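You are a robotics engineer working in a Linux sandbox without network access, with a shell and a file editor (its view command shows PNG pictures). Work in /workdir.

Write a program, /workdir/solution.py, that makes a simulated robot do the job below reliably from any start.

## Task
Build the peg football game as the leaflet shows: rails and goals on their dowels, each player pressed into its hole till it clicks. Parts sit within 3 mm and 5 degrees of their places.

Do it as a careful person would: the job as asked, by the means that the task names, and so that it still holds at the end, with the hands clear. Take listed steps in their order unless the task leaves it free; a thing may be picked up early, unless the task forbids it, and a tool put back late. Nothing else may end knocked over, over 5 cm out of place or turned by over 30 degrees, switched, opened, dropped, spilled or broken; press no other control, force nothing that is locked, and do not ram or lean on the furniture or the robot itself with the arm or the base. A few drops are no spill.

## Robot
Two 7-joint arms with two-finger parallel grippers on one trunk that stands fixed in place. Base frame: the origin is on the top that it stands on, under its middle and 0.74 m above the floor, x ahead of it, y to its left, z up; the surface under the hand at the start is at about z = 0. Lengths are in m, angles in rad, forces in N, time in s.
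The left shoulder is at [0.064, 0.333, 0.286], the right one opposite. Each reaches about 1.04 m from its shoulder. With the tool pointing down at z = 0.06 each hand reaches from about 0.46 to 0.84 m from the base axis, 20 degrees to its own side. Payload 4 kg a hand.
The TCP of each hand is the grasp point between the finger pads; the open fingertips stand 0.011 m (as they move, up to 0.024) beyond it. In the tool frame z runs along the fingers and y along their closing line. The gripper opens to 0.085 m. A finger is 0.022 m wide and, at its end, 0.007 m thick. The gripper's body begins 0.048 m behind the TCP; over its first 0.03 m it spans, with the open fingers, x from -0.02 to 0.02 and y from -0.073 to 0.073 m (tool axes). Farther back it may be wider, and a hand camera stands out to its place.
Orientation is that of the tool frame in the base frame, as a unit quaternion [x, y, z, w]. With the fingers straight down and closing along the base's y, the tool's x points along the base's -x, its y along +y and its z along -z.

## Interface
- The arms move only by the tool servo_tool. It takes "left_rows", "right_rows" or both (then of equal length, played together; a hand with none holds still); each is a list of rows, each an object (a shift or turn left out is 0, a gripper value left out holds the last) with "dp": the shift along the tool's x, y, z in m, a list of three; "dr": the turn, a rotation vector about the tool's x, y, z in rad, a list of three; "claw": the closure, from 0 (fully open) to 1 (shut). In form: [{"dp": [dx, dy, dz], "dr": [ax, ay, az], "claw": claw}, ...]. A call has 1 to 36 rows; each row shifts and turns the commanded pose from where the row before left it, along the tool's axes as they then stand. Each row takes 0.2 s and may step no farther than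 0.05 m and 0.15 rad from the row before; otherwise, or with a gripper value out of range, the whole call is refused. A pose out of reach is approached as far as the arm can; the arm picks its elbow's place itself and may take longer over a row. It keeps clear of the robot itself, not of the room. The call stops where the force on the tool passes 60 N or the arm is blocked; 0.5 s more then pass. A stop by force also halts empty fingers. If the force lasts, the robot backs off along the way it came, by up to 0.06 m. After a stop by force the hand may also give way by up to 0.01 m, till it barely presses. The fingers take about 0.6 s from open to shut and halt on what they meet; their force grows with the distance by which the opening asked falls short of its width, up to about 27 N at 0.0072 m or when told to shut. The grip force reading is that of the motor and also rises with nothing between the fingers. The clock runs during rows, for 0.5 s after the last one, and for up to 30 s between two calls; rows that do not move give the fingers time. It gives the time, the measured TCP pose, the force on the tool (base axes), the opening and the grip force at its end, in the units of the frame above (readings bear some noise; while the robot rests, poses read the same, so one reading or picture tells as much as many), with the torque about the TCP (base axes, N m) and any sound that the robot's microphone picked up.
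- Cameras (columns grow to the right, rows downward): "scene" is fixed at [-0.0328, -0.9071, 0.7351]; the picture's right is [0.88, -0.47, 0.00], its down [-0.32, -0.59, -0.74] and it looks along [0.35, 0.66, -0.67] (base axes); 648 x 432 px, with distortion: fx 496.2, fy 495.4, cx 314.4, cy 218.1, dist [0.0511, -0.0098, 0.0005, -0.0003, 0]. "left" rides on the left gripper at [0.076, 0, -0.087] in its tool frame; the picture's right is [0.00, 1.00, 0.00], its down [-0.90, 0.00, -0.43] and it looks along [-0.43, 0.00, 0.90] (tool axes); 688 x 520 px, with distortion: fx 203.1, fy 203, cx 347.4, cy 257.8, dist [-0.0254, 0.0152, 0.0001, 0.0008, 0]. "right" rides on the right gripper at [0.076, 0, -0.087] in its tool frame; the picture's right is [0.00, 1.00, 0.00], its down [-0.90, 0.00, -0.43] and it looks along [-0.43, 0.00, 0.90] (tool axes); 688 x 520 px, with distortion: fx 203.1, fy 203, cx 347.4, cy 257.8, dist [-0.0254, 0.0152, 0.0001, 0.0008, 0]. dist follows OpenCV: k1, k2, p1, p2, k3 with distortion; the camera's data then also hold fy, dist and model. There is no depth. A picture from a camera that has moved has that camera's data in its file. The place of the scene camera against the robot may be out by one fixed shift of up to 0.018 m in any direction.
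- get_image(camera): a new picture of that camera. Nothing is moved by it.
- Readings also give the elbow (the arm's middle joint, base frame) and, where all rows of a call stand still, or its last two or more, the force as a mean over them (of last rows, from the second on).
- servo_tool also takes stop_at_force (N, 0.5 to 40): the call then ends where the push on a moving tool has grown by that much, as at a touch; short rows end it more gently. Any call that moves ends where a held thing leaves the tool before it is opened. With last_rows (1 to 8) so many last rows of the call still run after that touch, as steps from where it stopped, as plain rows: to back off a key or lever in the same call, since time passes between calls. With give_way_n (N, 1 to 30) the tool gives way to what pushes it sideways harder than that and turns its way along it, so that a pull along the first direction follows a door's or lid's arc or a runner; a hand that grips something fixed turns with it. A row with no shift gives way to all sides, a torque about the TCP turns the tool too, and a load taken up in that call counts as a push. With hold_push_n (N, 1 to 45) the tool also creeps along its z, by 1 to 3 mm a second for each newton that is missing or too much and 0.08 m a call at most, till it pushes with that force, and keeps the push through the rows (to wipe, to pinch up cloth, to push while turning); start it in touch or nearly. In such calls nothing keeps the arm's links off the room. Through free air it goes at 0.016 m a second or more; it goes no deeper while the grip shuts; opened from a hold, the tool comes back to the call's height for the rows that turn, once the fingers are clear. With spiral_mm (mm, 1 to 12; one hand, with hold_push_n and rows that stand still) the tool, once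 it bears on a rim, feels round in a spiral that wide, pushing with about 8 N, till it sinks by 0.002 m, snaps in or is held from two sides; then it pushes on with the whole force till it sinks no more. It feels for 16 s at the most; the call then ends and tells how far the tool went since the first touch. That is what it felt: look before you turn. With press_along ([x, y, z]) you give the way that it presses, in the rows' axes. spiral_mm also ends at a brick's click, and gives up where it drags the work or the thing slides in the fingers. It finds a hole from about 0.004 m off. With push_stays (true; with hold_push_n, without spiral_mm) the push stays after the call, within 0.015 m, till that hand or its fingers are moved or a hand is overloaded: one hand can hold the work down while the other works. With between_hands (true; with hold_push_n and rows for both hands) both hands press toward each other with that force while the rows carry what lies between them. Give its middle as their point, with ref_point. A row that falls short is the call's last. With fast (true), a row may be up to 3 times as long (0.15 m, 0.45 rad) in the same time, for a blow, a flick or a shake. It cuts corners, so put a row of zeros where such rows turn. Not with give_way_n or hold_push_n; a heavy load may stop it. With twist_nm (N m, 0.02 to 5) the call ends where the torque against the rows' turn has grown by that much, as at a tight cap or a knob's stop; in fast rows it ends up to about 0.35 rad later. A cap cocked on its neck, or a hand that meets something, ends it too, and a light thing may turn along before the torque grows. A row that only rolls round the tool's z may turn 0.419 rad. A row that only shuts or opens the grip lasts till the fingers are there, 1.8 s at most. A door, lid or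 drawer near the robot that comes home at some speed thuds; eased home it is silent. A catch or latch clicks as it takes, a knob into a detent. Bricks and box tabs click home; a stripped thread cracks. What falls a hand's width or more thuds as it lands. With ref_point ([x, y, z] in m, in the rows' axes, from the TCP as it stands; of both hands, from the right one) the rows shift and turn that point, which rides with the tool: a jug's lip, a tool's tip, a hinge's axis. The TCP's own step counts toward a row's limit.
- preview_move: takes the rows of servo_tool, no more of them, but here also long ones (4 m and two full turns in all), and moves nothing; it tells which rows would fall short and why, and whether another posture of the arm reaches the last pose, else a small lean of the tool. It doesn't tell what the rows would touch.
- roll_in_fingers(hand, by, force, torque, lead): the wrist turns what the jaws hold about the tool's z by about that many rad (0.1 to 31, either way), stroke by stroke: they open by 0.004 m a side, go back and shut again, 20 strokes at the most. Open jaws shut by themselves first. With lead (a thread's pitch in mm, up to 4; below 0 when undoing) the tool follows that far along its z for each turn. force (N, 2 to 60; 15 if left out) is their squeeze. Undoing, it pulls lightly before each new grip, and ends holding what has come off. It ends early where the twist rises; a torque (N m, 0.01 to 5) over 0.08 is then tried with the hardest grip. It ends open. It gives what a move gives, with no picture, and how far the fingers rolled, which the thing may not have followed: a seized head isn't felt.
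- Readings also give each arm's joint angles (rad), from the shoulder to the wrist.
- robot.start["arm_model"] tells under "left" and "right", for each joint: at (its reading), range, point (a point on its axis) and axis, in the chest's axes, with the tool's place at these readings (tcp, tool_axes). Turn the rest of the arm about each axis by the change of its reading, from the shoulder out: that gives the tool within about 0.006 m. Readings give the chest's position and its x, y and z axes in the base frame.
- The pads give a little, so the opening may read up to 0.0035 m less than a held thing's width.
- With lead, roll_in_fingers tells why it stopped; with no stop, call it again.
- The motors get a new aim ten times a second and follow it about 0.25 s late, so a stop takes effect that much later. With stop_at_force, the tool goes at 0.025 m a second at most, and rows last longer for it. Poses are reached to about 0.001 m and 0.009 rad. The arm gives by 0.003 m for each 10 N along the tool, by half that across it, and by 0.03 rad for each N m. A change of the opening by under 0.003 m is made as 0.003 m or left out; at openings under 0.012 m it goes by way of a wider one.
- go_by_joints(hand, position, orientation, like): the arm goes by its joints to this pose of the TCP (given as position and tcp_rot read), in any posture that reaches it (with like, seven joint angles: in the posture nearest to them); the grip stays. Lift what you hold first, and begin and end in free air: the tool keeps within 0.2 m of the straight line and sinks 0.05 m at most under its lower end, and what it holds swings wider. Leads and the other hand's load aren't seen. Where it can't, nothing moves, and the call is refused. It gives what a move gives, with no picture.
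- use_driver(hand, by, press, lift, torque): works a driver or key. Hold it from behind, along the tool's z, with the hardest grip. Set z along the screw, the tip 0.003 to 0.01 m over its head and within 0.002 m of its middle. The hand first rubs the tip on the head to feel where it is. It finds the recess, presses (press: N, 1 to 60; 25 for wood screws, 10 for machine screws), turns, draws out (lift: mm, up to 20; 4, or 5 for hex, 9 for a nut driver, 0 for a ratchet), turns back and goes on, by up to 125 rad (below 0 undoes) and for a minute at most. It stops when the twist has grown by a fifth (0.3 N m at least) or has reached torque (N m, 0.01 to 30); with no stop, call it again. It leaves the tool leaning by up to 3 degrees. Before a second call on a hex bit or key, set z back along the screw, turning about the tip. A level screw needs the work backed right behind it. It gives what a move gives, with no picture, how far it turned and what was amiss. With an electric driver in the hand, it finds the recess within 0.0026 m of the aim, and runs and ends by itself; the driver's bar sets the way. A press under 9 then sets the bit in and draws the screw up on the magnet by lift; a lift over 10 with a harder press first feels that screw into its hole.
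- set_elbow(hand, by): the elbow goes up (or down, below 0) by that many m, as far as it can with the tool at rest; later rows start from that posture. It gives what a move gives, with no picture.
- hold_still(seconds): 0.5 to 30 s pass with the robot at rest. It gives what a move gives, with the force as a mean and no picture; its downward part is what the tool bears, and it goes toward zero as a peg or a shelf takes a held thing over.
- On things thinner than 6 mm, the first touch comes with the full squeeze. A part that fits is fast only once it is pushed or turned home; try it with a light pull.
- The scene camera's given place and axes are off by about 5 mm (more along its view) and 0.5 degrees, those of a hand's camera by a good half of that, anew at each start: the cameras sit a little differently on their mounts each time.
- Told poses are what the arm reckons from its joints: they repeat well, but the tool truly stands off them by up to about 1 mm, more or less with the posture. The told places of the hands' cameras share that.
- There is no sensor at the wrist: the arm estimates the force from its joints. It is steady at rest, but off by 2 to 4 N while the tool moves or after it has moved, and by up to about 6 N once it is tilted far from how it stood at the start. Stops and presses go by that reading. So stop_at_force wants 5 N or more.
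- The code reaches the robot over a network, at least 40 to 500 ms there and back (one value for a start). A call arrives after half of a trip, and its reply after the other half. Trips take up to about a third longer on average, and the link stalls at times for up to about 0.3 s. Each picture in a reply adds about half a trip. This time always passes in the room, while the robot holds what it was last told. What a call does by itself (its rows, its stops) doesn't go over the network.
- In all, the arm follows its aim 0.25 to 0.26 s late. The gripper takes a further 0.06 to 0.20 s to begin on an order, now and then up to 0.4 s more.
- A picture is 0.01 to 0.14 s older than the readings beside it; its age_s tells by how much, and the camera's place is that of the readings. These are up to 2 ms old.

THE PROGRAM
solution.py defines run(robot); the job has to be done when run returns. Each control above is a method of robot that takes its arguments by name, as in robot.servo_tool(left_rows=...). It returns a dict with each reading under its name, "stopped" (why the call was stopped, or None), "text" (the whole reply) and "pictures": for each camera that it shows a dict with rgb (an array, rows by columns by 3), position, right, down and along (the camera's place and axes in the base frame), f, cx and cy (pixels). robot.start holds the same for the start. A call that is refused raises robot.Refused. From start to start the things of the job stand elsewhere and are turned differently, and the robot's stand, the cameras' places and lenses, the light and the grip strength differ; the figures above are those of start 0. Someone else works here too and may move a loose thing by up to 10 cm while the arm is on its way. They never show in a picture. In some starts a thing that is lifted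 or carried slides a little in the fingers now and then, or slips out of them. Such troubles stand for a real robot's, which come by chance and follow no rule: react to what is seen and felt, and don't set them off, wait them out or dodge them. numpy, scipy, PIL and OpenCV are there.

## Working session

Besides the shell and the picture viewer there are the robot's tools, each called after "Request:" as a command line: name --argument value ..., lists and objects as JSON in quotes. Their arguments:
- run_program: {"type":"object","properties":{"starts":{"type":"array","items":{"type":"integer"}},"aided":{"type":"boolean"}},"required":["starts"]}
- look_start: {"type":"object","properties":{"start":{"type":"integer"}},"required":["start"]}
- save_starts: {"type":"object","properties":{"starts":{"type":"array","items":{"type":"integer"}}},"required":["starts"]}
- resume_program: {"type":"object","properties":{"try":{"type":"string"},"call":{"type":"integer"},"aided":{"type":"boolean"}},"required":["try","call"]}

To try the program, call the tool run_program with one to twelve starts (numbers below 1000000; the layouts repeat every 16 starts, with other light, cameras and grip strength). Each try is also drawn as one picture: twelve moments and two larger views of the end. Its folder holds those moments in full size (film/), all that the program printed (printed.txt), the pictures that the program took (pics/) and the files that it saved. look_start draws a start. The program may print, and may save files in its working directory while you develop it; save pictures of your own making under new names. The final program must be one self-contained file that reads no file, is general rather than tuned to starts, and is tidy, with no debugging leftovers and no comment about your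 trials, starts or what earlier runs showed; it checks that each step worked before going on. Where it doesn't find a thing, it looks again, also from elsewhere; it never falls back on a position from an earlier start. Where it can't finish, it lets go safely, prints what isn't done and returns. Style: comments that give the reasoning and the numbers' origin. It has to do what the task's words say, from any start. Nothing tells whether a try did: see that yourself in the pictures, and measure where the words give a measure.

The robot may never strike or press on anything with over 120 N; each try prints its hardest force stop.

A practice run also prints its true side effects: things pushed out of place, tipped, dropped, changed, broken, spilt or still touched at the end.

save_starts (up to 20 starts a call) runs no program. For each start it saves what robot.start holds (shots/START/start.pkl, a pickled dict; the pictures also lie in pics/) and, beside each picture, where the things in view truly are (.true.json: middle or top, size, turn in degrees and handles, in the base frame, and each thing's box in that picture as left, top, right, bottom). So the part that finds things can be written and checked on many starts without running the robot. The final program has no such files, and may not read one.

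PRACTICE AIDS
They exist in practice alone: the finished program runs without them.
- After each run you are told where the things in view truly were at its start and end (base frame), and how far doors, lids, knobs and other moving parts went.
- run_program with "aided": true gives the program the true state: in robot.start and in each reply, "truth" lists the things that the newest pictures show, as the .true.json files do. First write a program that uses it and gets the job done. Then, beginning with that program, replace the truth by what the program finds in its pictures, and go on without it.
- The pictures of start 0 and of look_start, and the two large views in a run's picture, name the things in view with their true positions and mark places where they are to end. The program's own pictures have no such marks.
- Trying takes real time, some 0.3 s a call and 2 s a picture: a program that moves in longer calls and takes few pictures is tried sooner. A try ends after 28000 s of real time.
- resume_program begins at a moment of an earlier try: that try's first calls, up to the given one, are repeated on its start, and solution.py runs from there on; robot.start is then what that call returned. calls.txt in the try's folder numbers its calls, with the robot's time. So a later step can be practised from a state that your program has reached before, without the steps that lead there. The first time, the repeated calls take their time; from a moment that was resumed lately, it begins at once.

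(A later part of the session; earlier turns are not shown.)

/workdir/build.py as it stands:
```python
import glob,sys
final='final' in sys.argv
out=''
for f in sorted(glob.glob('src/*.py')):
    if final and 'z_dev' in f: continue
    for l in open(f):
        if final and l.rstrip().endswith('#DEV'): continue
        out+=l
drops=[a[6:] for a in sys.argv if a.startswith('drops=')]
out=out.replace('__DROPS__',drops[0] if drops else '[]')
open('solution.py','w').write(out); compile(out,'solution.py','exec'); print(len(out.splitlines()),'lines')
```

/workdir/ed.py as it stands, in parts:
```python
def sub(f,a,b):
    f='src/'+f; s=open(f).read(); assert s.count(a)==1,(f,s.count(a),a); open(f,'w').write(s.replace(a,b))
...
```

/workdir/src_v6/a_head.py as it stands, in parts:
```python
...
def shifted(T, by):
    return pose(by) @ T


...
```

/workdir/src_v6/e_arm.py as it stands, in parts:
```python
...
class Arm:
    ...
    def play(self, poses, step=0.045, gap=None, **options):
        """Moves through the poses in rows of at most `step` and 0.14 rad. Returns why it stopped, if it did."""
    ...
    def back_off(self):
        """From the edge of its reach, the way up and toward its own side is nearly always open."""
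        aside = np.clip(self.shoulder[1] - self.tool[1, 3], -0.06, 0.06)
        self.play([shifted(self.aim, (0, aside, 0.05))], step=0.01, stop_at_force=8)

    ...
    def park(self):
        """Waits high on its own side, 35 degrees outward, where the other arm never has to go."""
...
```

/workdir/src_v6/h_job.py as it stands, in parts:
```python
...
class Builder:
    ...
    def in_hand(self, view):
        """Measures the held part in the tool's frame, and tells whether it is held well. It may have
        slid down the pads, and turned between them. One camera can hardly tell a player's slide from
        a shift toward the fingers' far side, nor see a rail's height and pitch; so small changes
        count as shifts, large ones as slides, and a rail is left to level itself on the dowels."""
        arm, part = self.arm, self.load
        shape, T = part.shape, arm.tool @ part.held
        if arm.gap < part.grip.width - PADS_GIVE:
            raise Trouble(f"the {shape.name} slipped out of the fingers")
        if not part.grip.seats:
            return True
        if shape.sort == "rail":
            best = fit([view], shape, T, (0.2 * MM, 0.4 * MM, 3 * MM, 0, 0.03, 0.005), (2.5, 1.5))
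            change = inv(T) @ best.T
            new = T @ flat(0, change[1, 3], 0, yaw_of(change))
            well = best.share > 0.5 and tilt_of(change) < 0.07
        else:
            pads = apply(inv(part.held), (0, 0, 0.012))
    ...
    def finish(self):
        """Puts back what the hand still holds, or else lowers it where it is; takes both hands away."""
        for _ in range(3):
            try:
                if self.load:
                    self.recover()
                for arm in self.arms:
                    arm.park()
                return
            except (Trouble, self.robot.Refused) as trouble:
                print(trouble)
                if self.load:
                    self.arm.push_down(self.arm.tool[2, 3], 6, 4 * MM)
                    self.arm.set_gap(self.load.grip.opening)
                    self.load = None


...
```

```bash
cd /workdir && cat src/f_plan.py src/g_scene.py
```

```text
# ------------------------------------------------------------------------------------------------
# Grips, and the room they need
# ------------------------------------------------------------------------------------------------
CAMERA_AHEAD = 76 * MM
BULK = np.array([[(0.02, -0.046, -0.125), (0.1, 0.046, -0.072)],           # the camera,
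                 [(-0.038, -0.038, -0.142), (0.038, 0.038, -0.08)],        # the gripper's base,
                 [(-0.046, -0.046, -0.33), (0.046, 0.046, -0.142)]])       # the wrist
LEANS = np.radians([0, 8, 15, 22, 30, -10, -20, -30])      # an upright tool cannot work near its shoulder
IMPOSSIBLE = 30.0                                          # cost above which a pose is not used
PADS_GIVE = 3.5 * MM                                       # the opening may read this much under a width


def corners(boxes):
    picks = np.array([(i, j, k) for i in (0, 1) for j in (0, 1) for k in (0, 1)])
    return np.concatenate([np.where(picks, hi, lo) for lo, hi in boxes])


def beyond_boxes(points, boxes):
    """How far each point is from the nearest of the boxes; below 0 inside one."""
    outside = np.maximum(boxes[:, 0] - points[:, None], points[:, None] - boxes[:, 1])
    return (norm(np.maximum(outside, 0)) + np.minimum(outside.max(-1), 0)).min(1)


def over_block(T, half, points):
    return np.all(np.abs(apply(inv(T), points)[..., :2]) < half, -1)


class Grip:
    """The tool's pose in a part's frame, for a part that lies with the z of the frame `lying` up.
    The pads' middle line goes through `middle`, and their lowest corner reaches `depth` below it.
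    `opening` is the gap on the way in and out. Sizes are given in mm."""

    def __init__(self, middle, depth, width, opening, heading, lean, cost=0.0, lying=np.eye(4)):
        self.width, self.opening, self.cost = width * MM, opening * MM, cost
        along = (depth * MM - FINGER_HALF * abs(np.sin(lean))) / np.cos(lean)
        self.tool = (shifted(lying, np.array(middle) * MM) @ hand_at((0, 0, 0), heading, lean)
                     @ pose((0, 0, along - tip_reach(self.width))))
        self.up, self.seats = lying[:3, 2], upright(lying)
        self.kind = middle, width, self.seats

    def suits(self, T):
        return T[..., 2, :3] @ self.up > 0.7


def seating_grips(shape):
    """Grips on an upright part. They leave 4 mm for slip before the fingers land on the board or a goal's tabs."""
    if shape.sort == "player":
        # A hand that leans the other way sees a player too nearly from above to measure it.
        return [Grip((0, 0, 13), 9, 15, 30, 0, lean) for lean in LEANS if lean >= 0]
    if shape.sort == "goal":
        return [Grip((0, 0, 30), 16, 64, opening, heading, lean, 0.3 * (heading == 0) + (80 - opening) / 8)
                for heading in (0, np.pi) for lean in LEANS for opening in (80, 72)]
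    # A rail is best taken in its middle, but a seated goal bars the middle of an end rail. Off its
    # middle a rail droops unless the pads cover its whole height.
    return [Grip((x, 0, 13), depth, 14, opening, 0, lean, abs(x) / 60 + 8 * (abs(x) > 70) + (9 - depth) / 4 + (28 - opening) / 8)
            for x in (0, -30, 30, -55, 55, -62, 62, -70, 70, -95, 95) for lean in LEANS for opening in (28, 20)
            for depth in ((9, 3) if abs(x) <= 30 else (9,))]


def rescue_grips(shape):
    """Grips on a fallen part; they end 2 to 3 mm above the ground. To stand a player or a goal up, the
    tool takes it leaning toward its top, and leans the other way by the rest of the quarter turn."""
    plain = [(heading, lean) for heading in (0, np.pi) for lean in np.radians([0, 20, -20])]
    tipping = [way for lean in np.radians([27, 35, 45, 55, 63]) for way in ((0, lean), (np.pi, -lean))]
    on_back = pose(turn=(0, -np.pi / 2, 0))
    if shape.sort == "player":
        # By its body; else, where that lies against something, by its head or its peg.
        return ([Grip((0, 0, z), 5.2, 15, opening, *way, abs(z - 10) / 5 + (28 - opening) / 6, on_back)
                 for z in (10, 4, 16) for opening in (28, 21) for way in tipping + plain]
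                + [Grip((0, 0, z), 5.2, width, width + 8, *way, 4, on_back)
                   for z, width in ((33, 11.2), (-12, 8)) for way in plain])
    if shape.sort == "goal":
        return [Grip((0, 0, 26), 8, 64, opening, *way, (80 - opening) / 8, flat(0, 0, 0, side) @ on_back)
                for side in (0, np.pi) for opening in (80, 72) for way in tipping + plain]
    return [Grip((x, 0, 10), depth, 20, opening, *way, abs(x) / 40 + (4 - depth) / 2 + (34 - opening) / 8,
                 pose(turn=(-np.pi / 2, 0, 0)))
            for x in (0, -30, 30, -60, 60, -90, 90) for depth in (4, 0) for opening in (34, 26) for way in plain]


GRIPS = {shape: seating_grips(shape) + rescue_grips(shape) for shape in SHAPES.values()}


class Room:
    """What the hand has to keep clear of: the table, the blocks on it (the pose of each top and its
    half sizes), the parts (as balls), the mast at the origin, and the leaflet's stand, which leans
    back by 30 degrees from just behind the farthest part."""

    def __init__(self, blocks, balls, farthest):
        self.blocks, self.balls, self.farthest = blocks, balls, farthest

    def ground(self, points, margin):
        return np.max([T[2, 3] * over_block(T, half + margin, points) for T, half in self.blocks], 0)

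    def crowding(self, tools, gap):
        """0 for poses with 6 mm to spare all round, 2 at 2 mm, and steeply more when nearer."""
        boxes = np.concatenate([hand_boxes(gap), BULK])
        outline = apply_each(tools, corners(boxes))
        beyond = (outline[..., 0] - np.tan(np.pi / 6) * outline[..., 2]).max(1) - self.farthest
        cost = 3 * ramp(beyond, -0.03, 0.0) ** 2 + 300 * np.maximum(beyond, 0)
        cost += 3 * np.maximum(1 - (norm(outline[..., :2]).min(1) - 0.04) / 0.03, 0) ** 2
        height = (outline[..., 2] - self.ground(outline, 1.5 * MM)).min(1)
        cost += 2 * np.maximum(1 - height / (2 * MM), 0) ** 4
        local = (self.balls[:, :3] - tools[:, None, :3, 3]) @ tools[:, :3, :3]
        i, j = np.nonzero((np.abs(local[..., :2]) < (0.12, 0.11)).all(-1) & (local[..., 2] < 0.04))
        spare = np.ones(len(tools))
        np.minimum.at(spare, i, beyond_boxes(local[i, j], boxes) - self.balls[j, 3])
        return cost + 2 * np.maximum((6 * MM - spare) / (4 * MM), 0) ** 4


def pose_costs(arm, room, tools, gap):
    """Cost of working at each pose, coming straight down to it from the carrying level."""
    tools = np.array(tools)
    cost = np.maximum(arm.strain(tools), arm.strain(arm.raised(tools, CARRY_LEVEL)))
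    tilt = np.arccos(np.clip(-tools[:, 2, 2], -1, 1))
    cost += 0.04 * arm.posture(tools)[3] ** 2 + 2 * tilt ** 2 + 2 * tilt ** 8
    in_reach = cost < IMPOSSIBLE
    if in_reach.any():
        cost[in_reach] += np.maximum(*(room.crowding(pose(z * UP) @ tools[in_reach], gap) for z in (0, 0.015)))
    return np.where(cost < IMPOSSIBLE, cost, np.inf)


def best_turns(arm, grip, room, shape, poses, taking=False):
    """For each pose of a part, the easiest for a grip of the turns that leave it the same: the costs
    and the turned poses. An upright part can be set down with any grip; else the grip has to suit."""
    turned = np.array(poses)[:, None] @ np.array([flat(0, 0, 0, turn) for turn in shape.turns])
    upward = turned[..., 2, :3] @ grip.up
    valid = (upward > upward.max(1, keepdims=True) - 0.02) & (grip.suits(turned) | upright(turned) & (not taking))
    costs = np.full(valid.shape, np.inf)
    costs[valid] = pose_costs(arm, room, turned[valid] @ grip.tool, grip.opening)
    return costs.min(1), turned[np.arange(len(turned)), costs.argmin(1)]


# ------------------------------------------------------------------------------------------------
# What is known of the things on the table
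# ------------------------------------------------------------------------------------------------
def calibrate(views, boards):
    """The camera's place on its mount, from the pitch's lines in pictures of several poses; also the
    board's pose and the lines' miss in pixels. The mount's spread is that of the data sheet."""
    marks = []
    for view, board in zip(views, boards):
        points = apply(board, PITCH.points)
        good, uv, n = find_lines(view, points, PITCH.along @ board[:3, :3].T, 2 * MM)
        good &= view.sees(points) & (np.abs(dot(view.project(points) - uv, n)) < 0.9)
        marks.append((view, PITCH.points[good], uv[good], n[good]))

    def board_at(x):
        return flat(boards[0][0, 3] + x[6], boards[0][1, 3] + x[7], BOARD_TOP + x[8], yaw_of(boards[0]) + x[9])

    def misses(x):
        mount = pose(x[:3], x[3:6])
        return np.concatenate([dot(view.project(apply(board_at(x), points), view.told @ mount) - uv, n)
                               for view, points, uv, n in marks] + [x[:3] / 0.003, x[3:6] / 0.005, [x[8] / 0.0002]])

    best = least_squares(misses, np.zeros(10), loss="soft_l1", f_scale=0.3, x_scale=1e-3)
    note("mount", best.x[:3] / MM, np.degrees(best.x[3:6]), best.x[8] / MM, np.percentile(np.abs(best.fun), [50, 90]))  #DEV
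    return pose(best.x[:3], best.x[3:6]), board_at(best.x), np.percentile(np.abs(best.fun), 90)


class Part:
    """A loose part and its pose when last seen. A stray one is not where and as it was laid out."""

    def __init__(self, shape, T):
        self.shape, self.T = shape, T
        self.stray = False
        self.faced = shape.sort != "goal"       # whether it is known which way round it stands
        self.grip = self.held = None            # in the hand: the grip, and its pose in the tool's frame

    @property
    def middle(self):
        return apply(self.T, self.shape.height / 2 * UP)

    @property
    def balls(self):
        return balls_of(self.shape, self.T)

    def shows(self, view, best):
        """Whether a fit in a picture is of this part. A rail that was pushed along itself still fits with
        its long edges, but not with its holes. Those of a fallen one may be out of sight, or lit from below."""
        return best.share > 0.6 and (self.shape.sort != "rail" or self.stray or has_holes(view, self.shape, best.T))

    def update(self, T, view):
        """Takes over a new measure, turned like the last one unless the picture shows a goal's net.
        Beyond 0.2 m a goal's posts are too few pixels wide to be sure."""
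        turns = [0, np.pi] if self.shape.sort == "goal" else self.shape.turns
        self.T = max((T @ flat(0, 0, 0, turn) for turn in turns), key=lambda turned: turned[:3, 0] @ self.T[:3, 0])
        if self.shape.sort == "goal":
            turned, near = facing(view, self.T), norm(view.eye - T[:3, 3]) < 0.2
            if turned is not None and (near or not self.faced):
                self.T, self.faced = turned, near


class Place:
    """A place on the board, as a pose in the board's frame."""

    def __init__(self, shape, x, y, turn):
        self.shape, self.seat = shape, flat(x * MM, y * MM, 0, turn)
        self.name = f"the {shape.name} at ({x:g}, {y:g}) mm on the board"
        self.filled = False                     # a part has been put there
        self.clicked = False
        self.done = False                       # it is known to sit home


class Scene:
    def __init__(self):
        self.board = None
        self.steps = [[Place(SHAPES[name], *spot) for spot in spots] for name, spots in STEPS]
        self.places = sum(self.steps, [])
        self.loose = []                         # the one seen longest ago first
        self.homes = []                         # shapes and poses of the parts as they were laid out
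        self.trays = {}                         # measured only once a part has strayed
        self.tried = []                         # where parts were reached for, and with what grip

    def parts(self, shape):
        return [part for part in self.loose if part.shape is shape]

    def wanted(self, shape):
        return sum(place.shape is shape and not place.filled for place in self.places)

    def missing(self, shape):
        return self.wanted(shape) - len(self.parts(shape))

    def tries(self, part, grip=None):
        """How often a part was reached for where it lies now; with a grip, how often with its kind."""
        return sum(norm(middle - part.middle) < 0.01 and (grip is None or kind == grip.kind) for middle, kind in self.tried)

    def add(self, shape, T, views):
        """Notes a part that was seen. With one too many, the oldest sighting is of a part that has moved."""
        known = [part for part in self.parts(shape) if norm(part.T[:3, 3] - T[:3, 3]) < shape.apart]
        part = known[0] if known else Part(shape, T)
        for view in views:
            part.update(T, view)
        self.loose = [other for other in self.loose if other is not part] + [part]
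        if self.missing(shape) < 0:
            self.loose.remove(self.parts(shape)[0])
        if not known and sum(home is shape for home, _ in self.homes) < self.wanted(shape):
            self.homes.append((shape, part.T))
        note("found", shape.name, T[:3, 3] / MM, round(np.degrees(yaw_of(part.T))), round(np.degrees(tilt_of(part.T)))) if not known else None  #DEV

    def take_stock(self, views, shapes):
        """Notes the loose parts that stand upright beside the board."""
        for shape in filter(self.wanted, shapes):
            for T in find_standing(views, shape):
                clear = all(spaces(balls_of(shape, T), part.balls).min() > -2 * MM for part in self.loose if part.stray)
                if clear and not over_block(self.board, BOARD_HALF + 0.01, T[:3, 3]):
                    self.add(shape, T, views)

    def things(self, sort):
        """Shapes and poses of the known parts of a sort, loose or seated."""
        return ([(part.shape, part.T) for part in self.loose if part.shape.sort == sort]
                + [(place.shape, self.board @ place.seat) for place in self.places if place.filled and place.shape.sort == sort])

    def forget_moved(self, views, shapes):
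        """Forgets the parts that two near pictures do not show where they were."""
        for part in [part for part in self.loose if part.shape in shapes]:
            fits = [(view, fit([view], part.shape, part.T, resting(part.shape, part.T, MM, MM), (2.5, 1.5)))
                    for view in views if norm(view.eye[:2] - part.middle[:2]) < 0.2]
            shown = [part.shows(view, best) for view, best in fits if best.count > 30]
            if len(shown) > 1 and not any(shown):
                note("forgot", part.shape.name, part.T[:3, 3] / MM, [round(best.share, 2) for _, best in fits])  #DEV
                self.loose.remove(part)

    def note_strays(self, views, shapes):
        """Notes the parts that lie in any way, and the trays that they may lie against. The longest are
        looked for first, as a short rail would fit on them too. Returns the spots where something
        seems to lie that wants a closer look."""
        snapshot(self, views, shapes)  #DEV
        self.forget_moved(views, shapes)
        hints = []
        for shape in sorted(shapes, key=lambda shape: -shape.lever):
            for _ in range(self.missing(shape)):
                best = find_fallen([view.without(self.things(shape.sort)) for view in views], shape, self.balls())
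                note("fallen?", shape.name, *([round(best.share, 2), best.count, best.T[:3, 3] / MM, round(np.degrees(yaw_of(best.T))), round(np.degrees(tilt_of(best.T)))] if best else []))  #DEV
                if best is None or best.share < shape.sure:
                    hints += [best.T[:3, 3]] if best else []
                    break
                part = Part(shape, shape.right_way_up(best.T))
                # Overviews tell a height to 2 mm; it cannot lie lower than on the ground, unless its peg is in a hole.
                sunk = self.room().ground(part.balls[:, :3], -3 * MM) + part.balls[:, 3] - part.balls[:, 2]
                most = 0 if shape.sort == "player" and upright(part.T) else 3 * MM
                part.T, part.stray = shifted(part.T, np.clip(sunk.max(), 0, most) * UP), True
                for view in views:
                    part.update(part.T, view)
                self.loose.append(part)
        for colour in TRAYS:
            # The rails are nearly orange.
            tray = find_tray([view.without(self.things("rail")) for view in views], colour)
            if tray:
                self.trays[colour] = tray
        return hints

    def balls(self, *but):
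        """The parts, and the bare dowels of the places, as obstacles; but not those that are named."""
        balls = [part.balls for part in self.loose if part not in but]
        for place in self.places:
            seat = self.board @ place.seat
            if place.filled and place not in but:
                balls.append(balls_of(place.shape, seat))
            elif place.shape.sort != "player" and place not in but:
                balls.append(np.column_stack([apply(seat, place.shape.joints + 7 * MM * UP), [3 * MM] * 2]))
        return np.concatenate(balls)

    def rack(self):
        """The pose of the rack's top and its half sizes, from where the players stood; if all were seen."""
        spots = [T[:2, 3] / MM for shape, T in self.homes if shape.sort == "player"]
        if len(spots) < sum(place.shape.sort == "player" for place in self.places):
            return []
        middle, size, degrees = cv2.minAreaRect(np.float32(spots))
        return [(flat(*np.array(middle) * MM, RACK_TOP, np.radians(degrees)), np.array(size) * MM / 2 + RACK_RIM)]

    def room(self, *but):
        # The stand is behind the board and the trays; what was dropped later tells nothing of it.
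        edge = apply(self.board, corners([(np.append(-BOARD_HALF, 0), np.append(BOARD_HALF, 0))]))[:, 0].max()
        farthest = max([edge + 0.01] + [balls_of(*home)[:, 0].max() for home in self.homes])
        trays = list(self.trays.values())
        balls = np.concatenate([self.balls(*but)] + [rim_balls(*tray) for tray in trays])
        return Room([(self.board, BOARD_HALF)] + self.rack() + trays, balls, farthest)

    def stops(self, part):
        """Free and level poses in which to set a part down for a while. A player stands on its peg or lies,
        on the bare spots of the pitch; the others go on the emptied rack or where one was laid out."""
        shape, headings = part.shape, [flat(0, 0, 0, heading) for heading in np.radians(np.arange(0, 360, 30))]
        lying = pose((shape.height / 3, 0, shape.boxes[..., 0].max()), (0, -np.pi / 2, 0))
        if shape.sort == "player":
            stances = [pose(ENGAGE * UP)] + [heading @ lying for heading in headings]
            stops = [self.board @ flat(x * MM, side * y * MM, 0) @ T for T in stances
                     for x, y in ((-125, 70), (0, 86), (125, 70)) for side in (-1, 1)]
        else:
            stances = [np.eye(4)] + [lying, lying @ flat(0, 0, 0, np.pi)] * (shape.sort == "goal")
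            stops = [top @ flat(shift, shift, 0) @ heading @ T for top, _ in self.rack()
                     for shift in (0, 0.025, -0.025) for heading in headings for T in stances]
            stops += [T for home, T in self.homes if home is shape]
            stops = [T for T in stops if not over_block(self.board, BOARD_HALF + 0.02, balls_of(shape, T)[:, :3]).any()]
        others = self.balls(part)
        return [T for T in stops if spaces(balls_of(shape, T), others).min() > 12 * MM
                and not (upright(part.T) and norm(T[:2, 3] - part.T[:2, 3]) < 0.02)]


# ------------------------------------------------------------------------------------------------
# Ways for a part: to its place, or first to where it can be taken with another grip
# ------------------------------------------------------------------------------------------------
DETOUR = 4.0                                    # cost of one more grip


class Way:
    """The pose to which a held part goes next, and the cost from there to the end. It is either put
    in a `place`, or set down, or taken over by a `taker`: the other hand, its grip and its way."""

    def __init__(self, cost, T, place=None, taker=None):
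        self.cost, self.T, self.place, self.taker = cost, T, place, taker


def straight_ways(scene, arms, place):
    """For each hand and grip that can put a part in a place, the way there."""
    room, ways = scene.room(place, *[part for part in scene.parts(place.shape) if part.stray]), {}
    for arm, grip in itertools.product(arms, GRIPS[place.shape]):
        if grip.seats:
            (cost,), (seat,) = best_turns(arm, grip, room, place.shape, [scene.board @ place.seat])
            ways[arm, grip] = Way(cost, seat, place)
    return ways


def ways_by_stops(scene, arms, part, ways=None):
    """These ways and those that lead to them by one or two stops; without any, just the ways to an upright stop."""
    stops, room = scene.stops(part), scene.room(part)
    if not stops:
        return {}
    table = {hold: best_turns(*hold, room, part.shape, stops) for hold in itertools.product(arms, GRIPS[part.shape])}
    if ways is None:
        return {hold: Way(costs[i], turned[i]) for hold, (costs, turned) in table.items()
                for i in [np.argmin(np.where(upright(turned), costs, np.inf))] if upright(turned[i])}
    ways = dict(ways)
    for _ in range(2):
        onward = np.min([np.where(grip.suits(turned), costs + grip.cost + ways[arm, grip].cost, np.inf)
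                         for (arm, grip), (costs, turned) in table.items() if (arm, grip) in ways], 0)
        for hold, (costs, turned) in table.items():
            totals = costs + onward + DETOUR
            if hold not in ways or totals.min() < ways[hold].cost:
                ways[hold] = Way(totals.min(), turned[totals.argmin()])
    return ways


def ways_by_hand_over(arms, shape, ways):
    """For a rail on its side, which one hand alone cannot turn up: it is held between the shoulders,
    rolled by 45 degrees, so that the other hand comes in from the other side by as much. The hands
    are 44 mm thick; they keep 55 mm apart, with their cameras turned away from each other."""
    found = {}
    for giver, taker in (arms, arms[::-1]):
        meeting = flat(0.36, 0, 0.17, 0 if giver.shoulder[1] > 0 else np.pi) @ pose(turn=(np.pi / 4, 0, 0))
        offers = [(way.cost + grip.cost + taker.strain(meeting @ turn @ grip.tool), turn @ grip.tool, grip, way)
                  for (arm, grip), way in ways.items() if arm is taker and grip.seats and way.cost < np.inf
                  for turn in (flat(0, 0, 0, turn) for turn in shape.turns)]
        for grip in GRIPS[shape]:
            fitting = [(cost, other, way, tool @ inv(other.tool)) for cost, tool, other, way in offers
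                       for apart in [tool[0, 3] - grip.tool[0, 3]]
                       if abs(apart) > 54 * MM and apart * tool[0, 0] > 0 > apart * grip.tool[0, 0]
                       and apart * tool[0, 2] < 1e-6 and apart * grip.tool[0, 2] > -1e-6]
            if fitting and not grip.seats:
                cost, other, way, turn = min(fitting, key=lambda offer: offer[0])
                cost += giver.strain(meeting @ grip.tool) + DETOUR
                found[giver, grip] = Way(cost, meeting, taker=(taker, other, turn, way))
    return found


def pushes(part, room, yaw):
    """Ways to put the flat back of the shut fingers 14 mm behind a part, 4 mm over its underside, to
    push it toward `yaw`. Beside a wall they have to keep off its middle line."""
    frame = flat(*part.middle[:2], 0, yaw)
    (x, y, z), radius = apply(inv(frame), part.balls[:, :3]).T, part.balls[:, 3]
    found = []
    for aside in np.array([0, -4, 4, -8, 8]) * MM:
        rear = np.where(np.abs(y - aside) < FINGER_HALF + radius + 3 * MM, x - radius, np.inf)
        spot = frame @ pose((rear.min() - 21 * MM, aside, 0))
        spot[2, 3] = max((z - radius)[rear < rear.min() + 6 * MM].min(), room.ground(spot[:3, 3], 0)) + 4 * MM
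        for heading, lean in itertools.product((-np.pi / 2, np.pi / 2), np.radians([0, 15, -15, 30, -30])):
            found.append(Grip((0, 0, 0), 0, 0, 0, heading, lean, abs(aside) / (4 * MM), inv(part.T) @ spot))
            found[-1].kind = round(yaw / (np.pi / 4)) % 8
    return found


def shoves(scene, arms, part, ways):
    """For a part that lies too close to something for a grip: the pushes along its own axes and the
    board's that slide it to where one of the ways can begin. Each is a hand, a push and its way."""
    shape, room = part.shape, scene.room(part)

    def ground_and_space(T):
        space = beyond_boxes(apply(inv(T), room.balls[:, :3]), shape.boxes) - room.balls[:, 3]
        return room.ground(balls_of(shape, T)[:, :3], 3 * MM), space.min(initial=0)

    def slides_to(T, before=ground_and_space(part.T)):
        ground, space = ground_and_space(T)
        return np.abs(ground - before[0]).max() < TRAY_FLOOR + MM and space > before[1] - 2.5 * MM

    level_axis = max(part.T[:2, :3].T, key=norm)
    for yaw in np.add.outer([np.arctan2(*level_axis[::-1]), yaw_of(scene.board)], np.arange(4) * np.pi / 2).flat:
        path = np.array([shifted(part.T, distance * flat(0, 0, 0, yaw)[:3, 0]) for distance in steps(0, 240, 5) * MM])
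        poses = list(itertools.takewhile(slides_to, path[:-3]))[3::3]
        onward = np.min([best_turns(arm, grip, room, shape, poses, taking=True)[0] + grip.cost + way.cost
                         for (arm, grip), way in ways.items()], 0) if poses else [np.inf]
        # The fingers go one step farther than the part, which they do not touch at first.
        ends = path[::3][:len(poses) + 2]
        for arm, push in itertools.product(arms, pushes(part, room, yaw) if min(onward) < np.inf else ()):
            costs = np.maximum.accumulate(pose_costs(arm, room, ends @ push.tool, 0))[2:] + onward + np.arange(len(poses)) / 6
            yield arm, push, Way(costs.min() + DETOUR, ends[2 + costs.argmin()])
```

```bash
cd /workdir && python3 - <<'E'
from ed import *
sub('src/h_job.py','''        arm, part = self.arm, self.load
        for other in self.arms:
            if other.barred:
                other.back_off()
        if part and''','''        arm, part = self.arm, self.load
        for other in self.arms:
            other.back_off()
        if part and''')
sub('src/h_job.py','''                for arm in self.arms:
                    arm.park()
                return''','''                for arm in self.arms:
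                    arm.back_off()
                    arm.park()
                return''')
sub('src/e_arm.py','''        aside = np.clip(self.shoulder[1] - self.tool[1, 3], -0.06, 0.06)
        self.play([shifted(self.aim, (0, aside, 0.05))], step=0.01, stop_at_force=8)''','''        if self.barred:
            aside = np.clip(self.shoulder[1] - self.tool[1, 3], -0.06, 0.06)
            self.play([shifted(self.aim, (0, aside, 0.05))], step=0.01, stop_at_force=8)''')
E
cat ed.py; python3 build.py 'drops=[list(range(12)),[12,13],[14,15,16,17]]'
```

```text
def sub(f,a,b):
    f='src/'+f; s=open(f).read(); assert s.count(a)==1,(f,s.count(a),a); open(f,'w').write(s.replace(a,b))
def cut(f,a,z,b):
    """replace from the start of a up to (not including) z; z None: to the end"""
    f='src/'+f; s=open(f).read(); assert s.count(a)==1,(f,s.count(a),a); i=s.index(a); j=len(s) if z is None else s.index(z,i+1); open(f,'w').write(s[:i]+b+s[j:])
2223 linesTraceback (most recent call last):
  File "<stdin>", line 2, in <module>
  File "/workdir/ed.py", line 2, in sub
    f='src/'+f; s=open(f).read(); assert s.count(a)==1,(f,s.count(a),a); open(f,'w').write(s.replace(a,b))
                  ~~~~^^^
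FileNotFoundError: [Errno 2] No such file or directory: 'src/src/h_job.py'
```

```bash
cd /workdir && python3 - <<'E'
from ed import *
sub('h_job.py','''        arm, part = self.arm, self.load
        for other in self.arms:
            if other.barred:
                other.back_off()
        if part and''','''        arm, part = self.arm, self.load
        for other in self.arms:
            other.back_off()
        if part and''')
sub('h_job.py','''                for arm in self.arms:
                    arm.park()
                return''','''                for arm in self.arms:
                    arm.back_off()
                    arm.park()
                return''')
sub('e_arm.py','''        aside = np.clip(self.shoulder[1] - self.tool[1, 3], -0.06, 0.06)
        self.play([shifted(self.aim, (0, aside, 0.05))], step=0.01, stop_at_force=8)''','''        if self.barred:
            aside = np.clip(self.shoulder[1] - self.tool[1, 3], -0.06, 0.06)
            self.play([shifted(self.aim, (0, aside, 0.05))], step=0.01, stop_at_force=8)''')
E
python3 build.py 'drops=[list(range(12)),[12,13],[14,15,16,17]]'
```

```text
2224 lines
```

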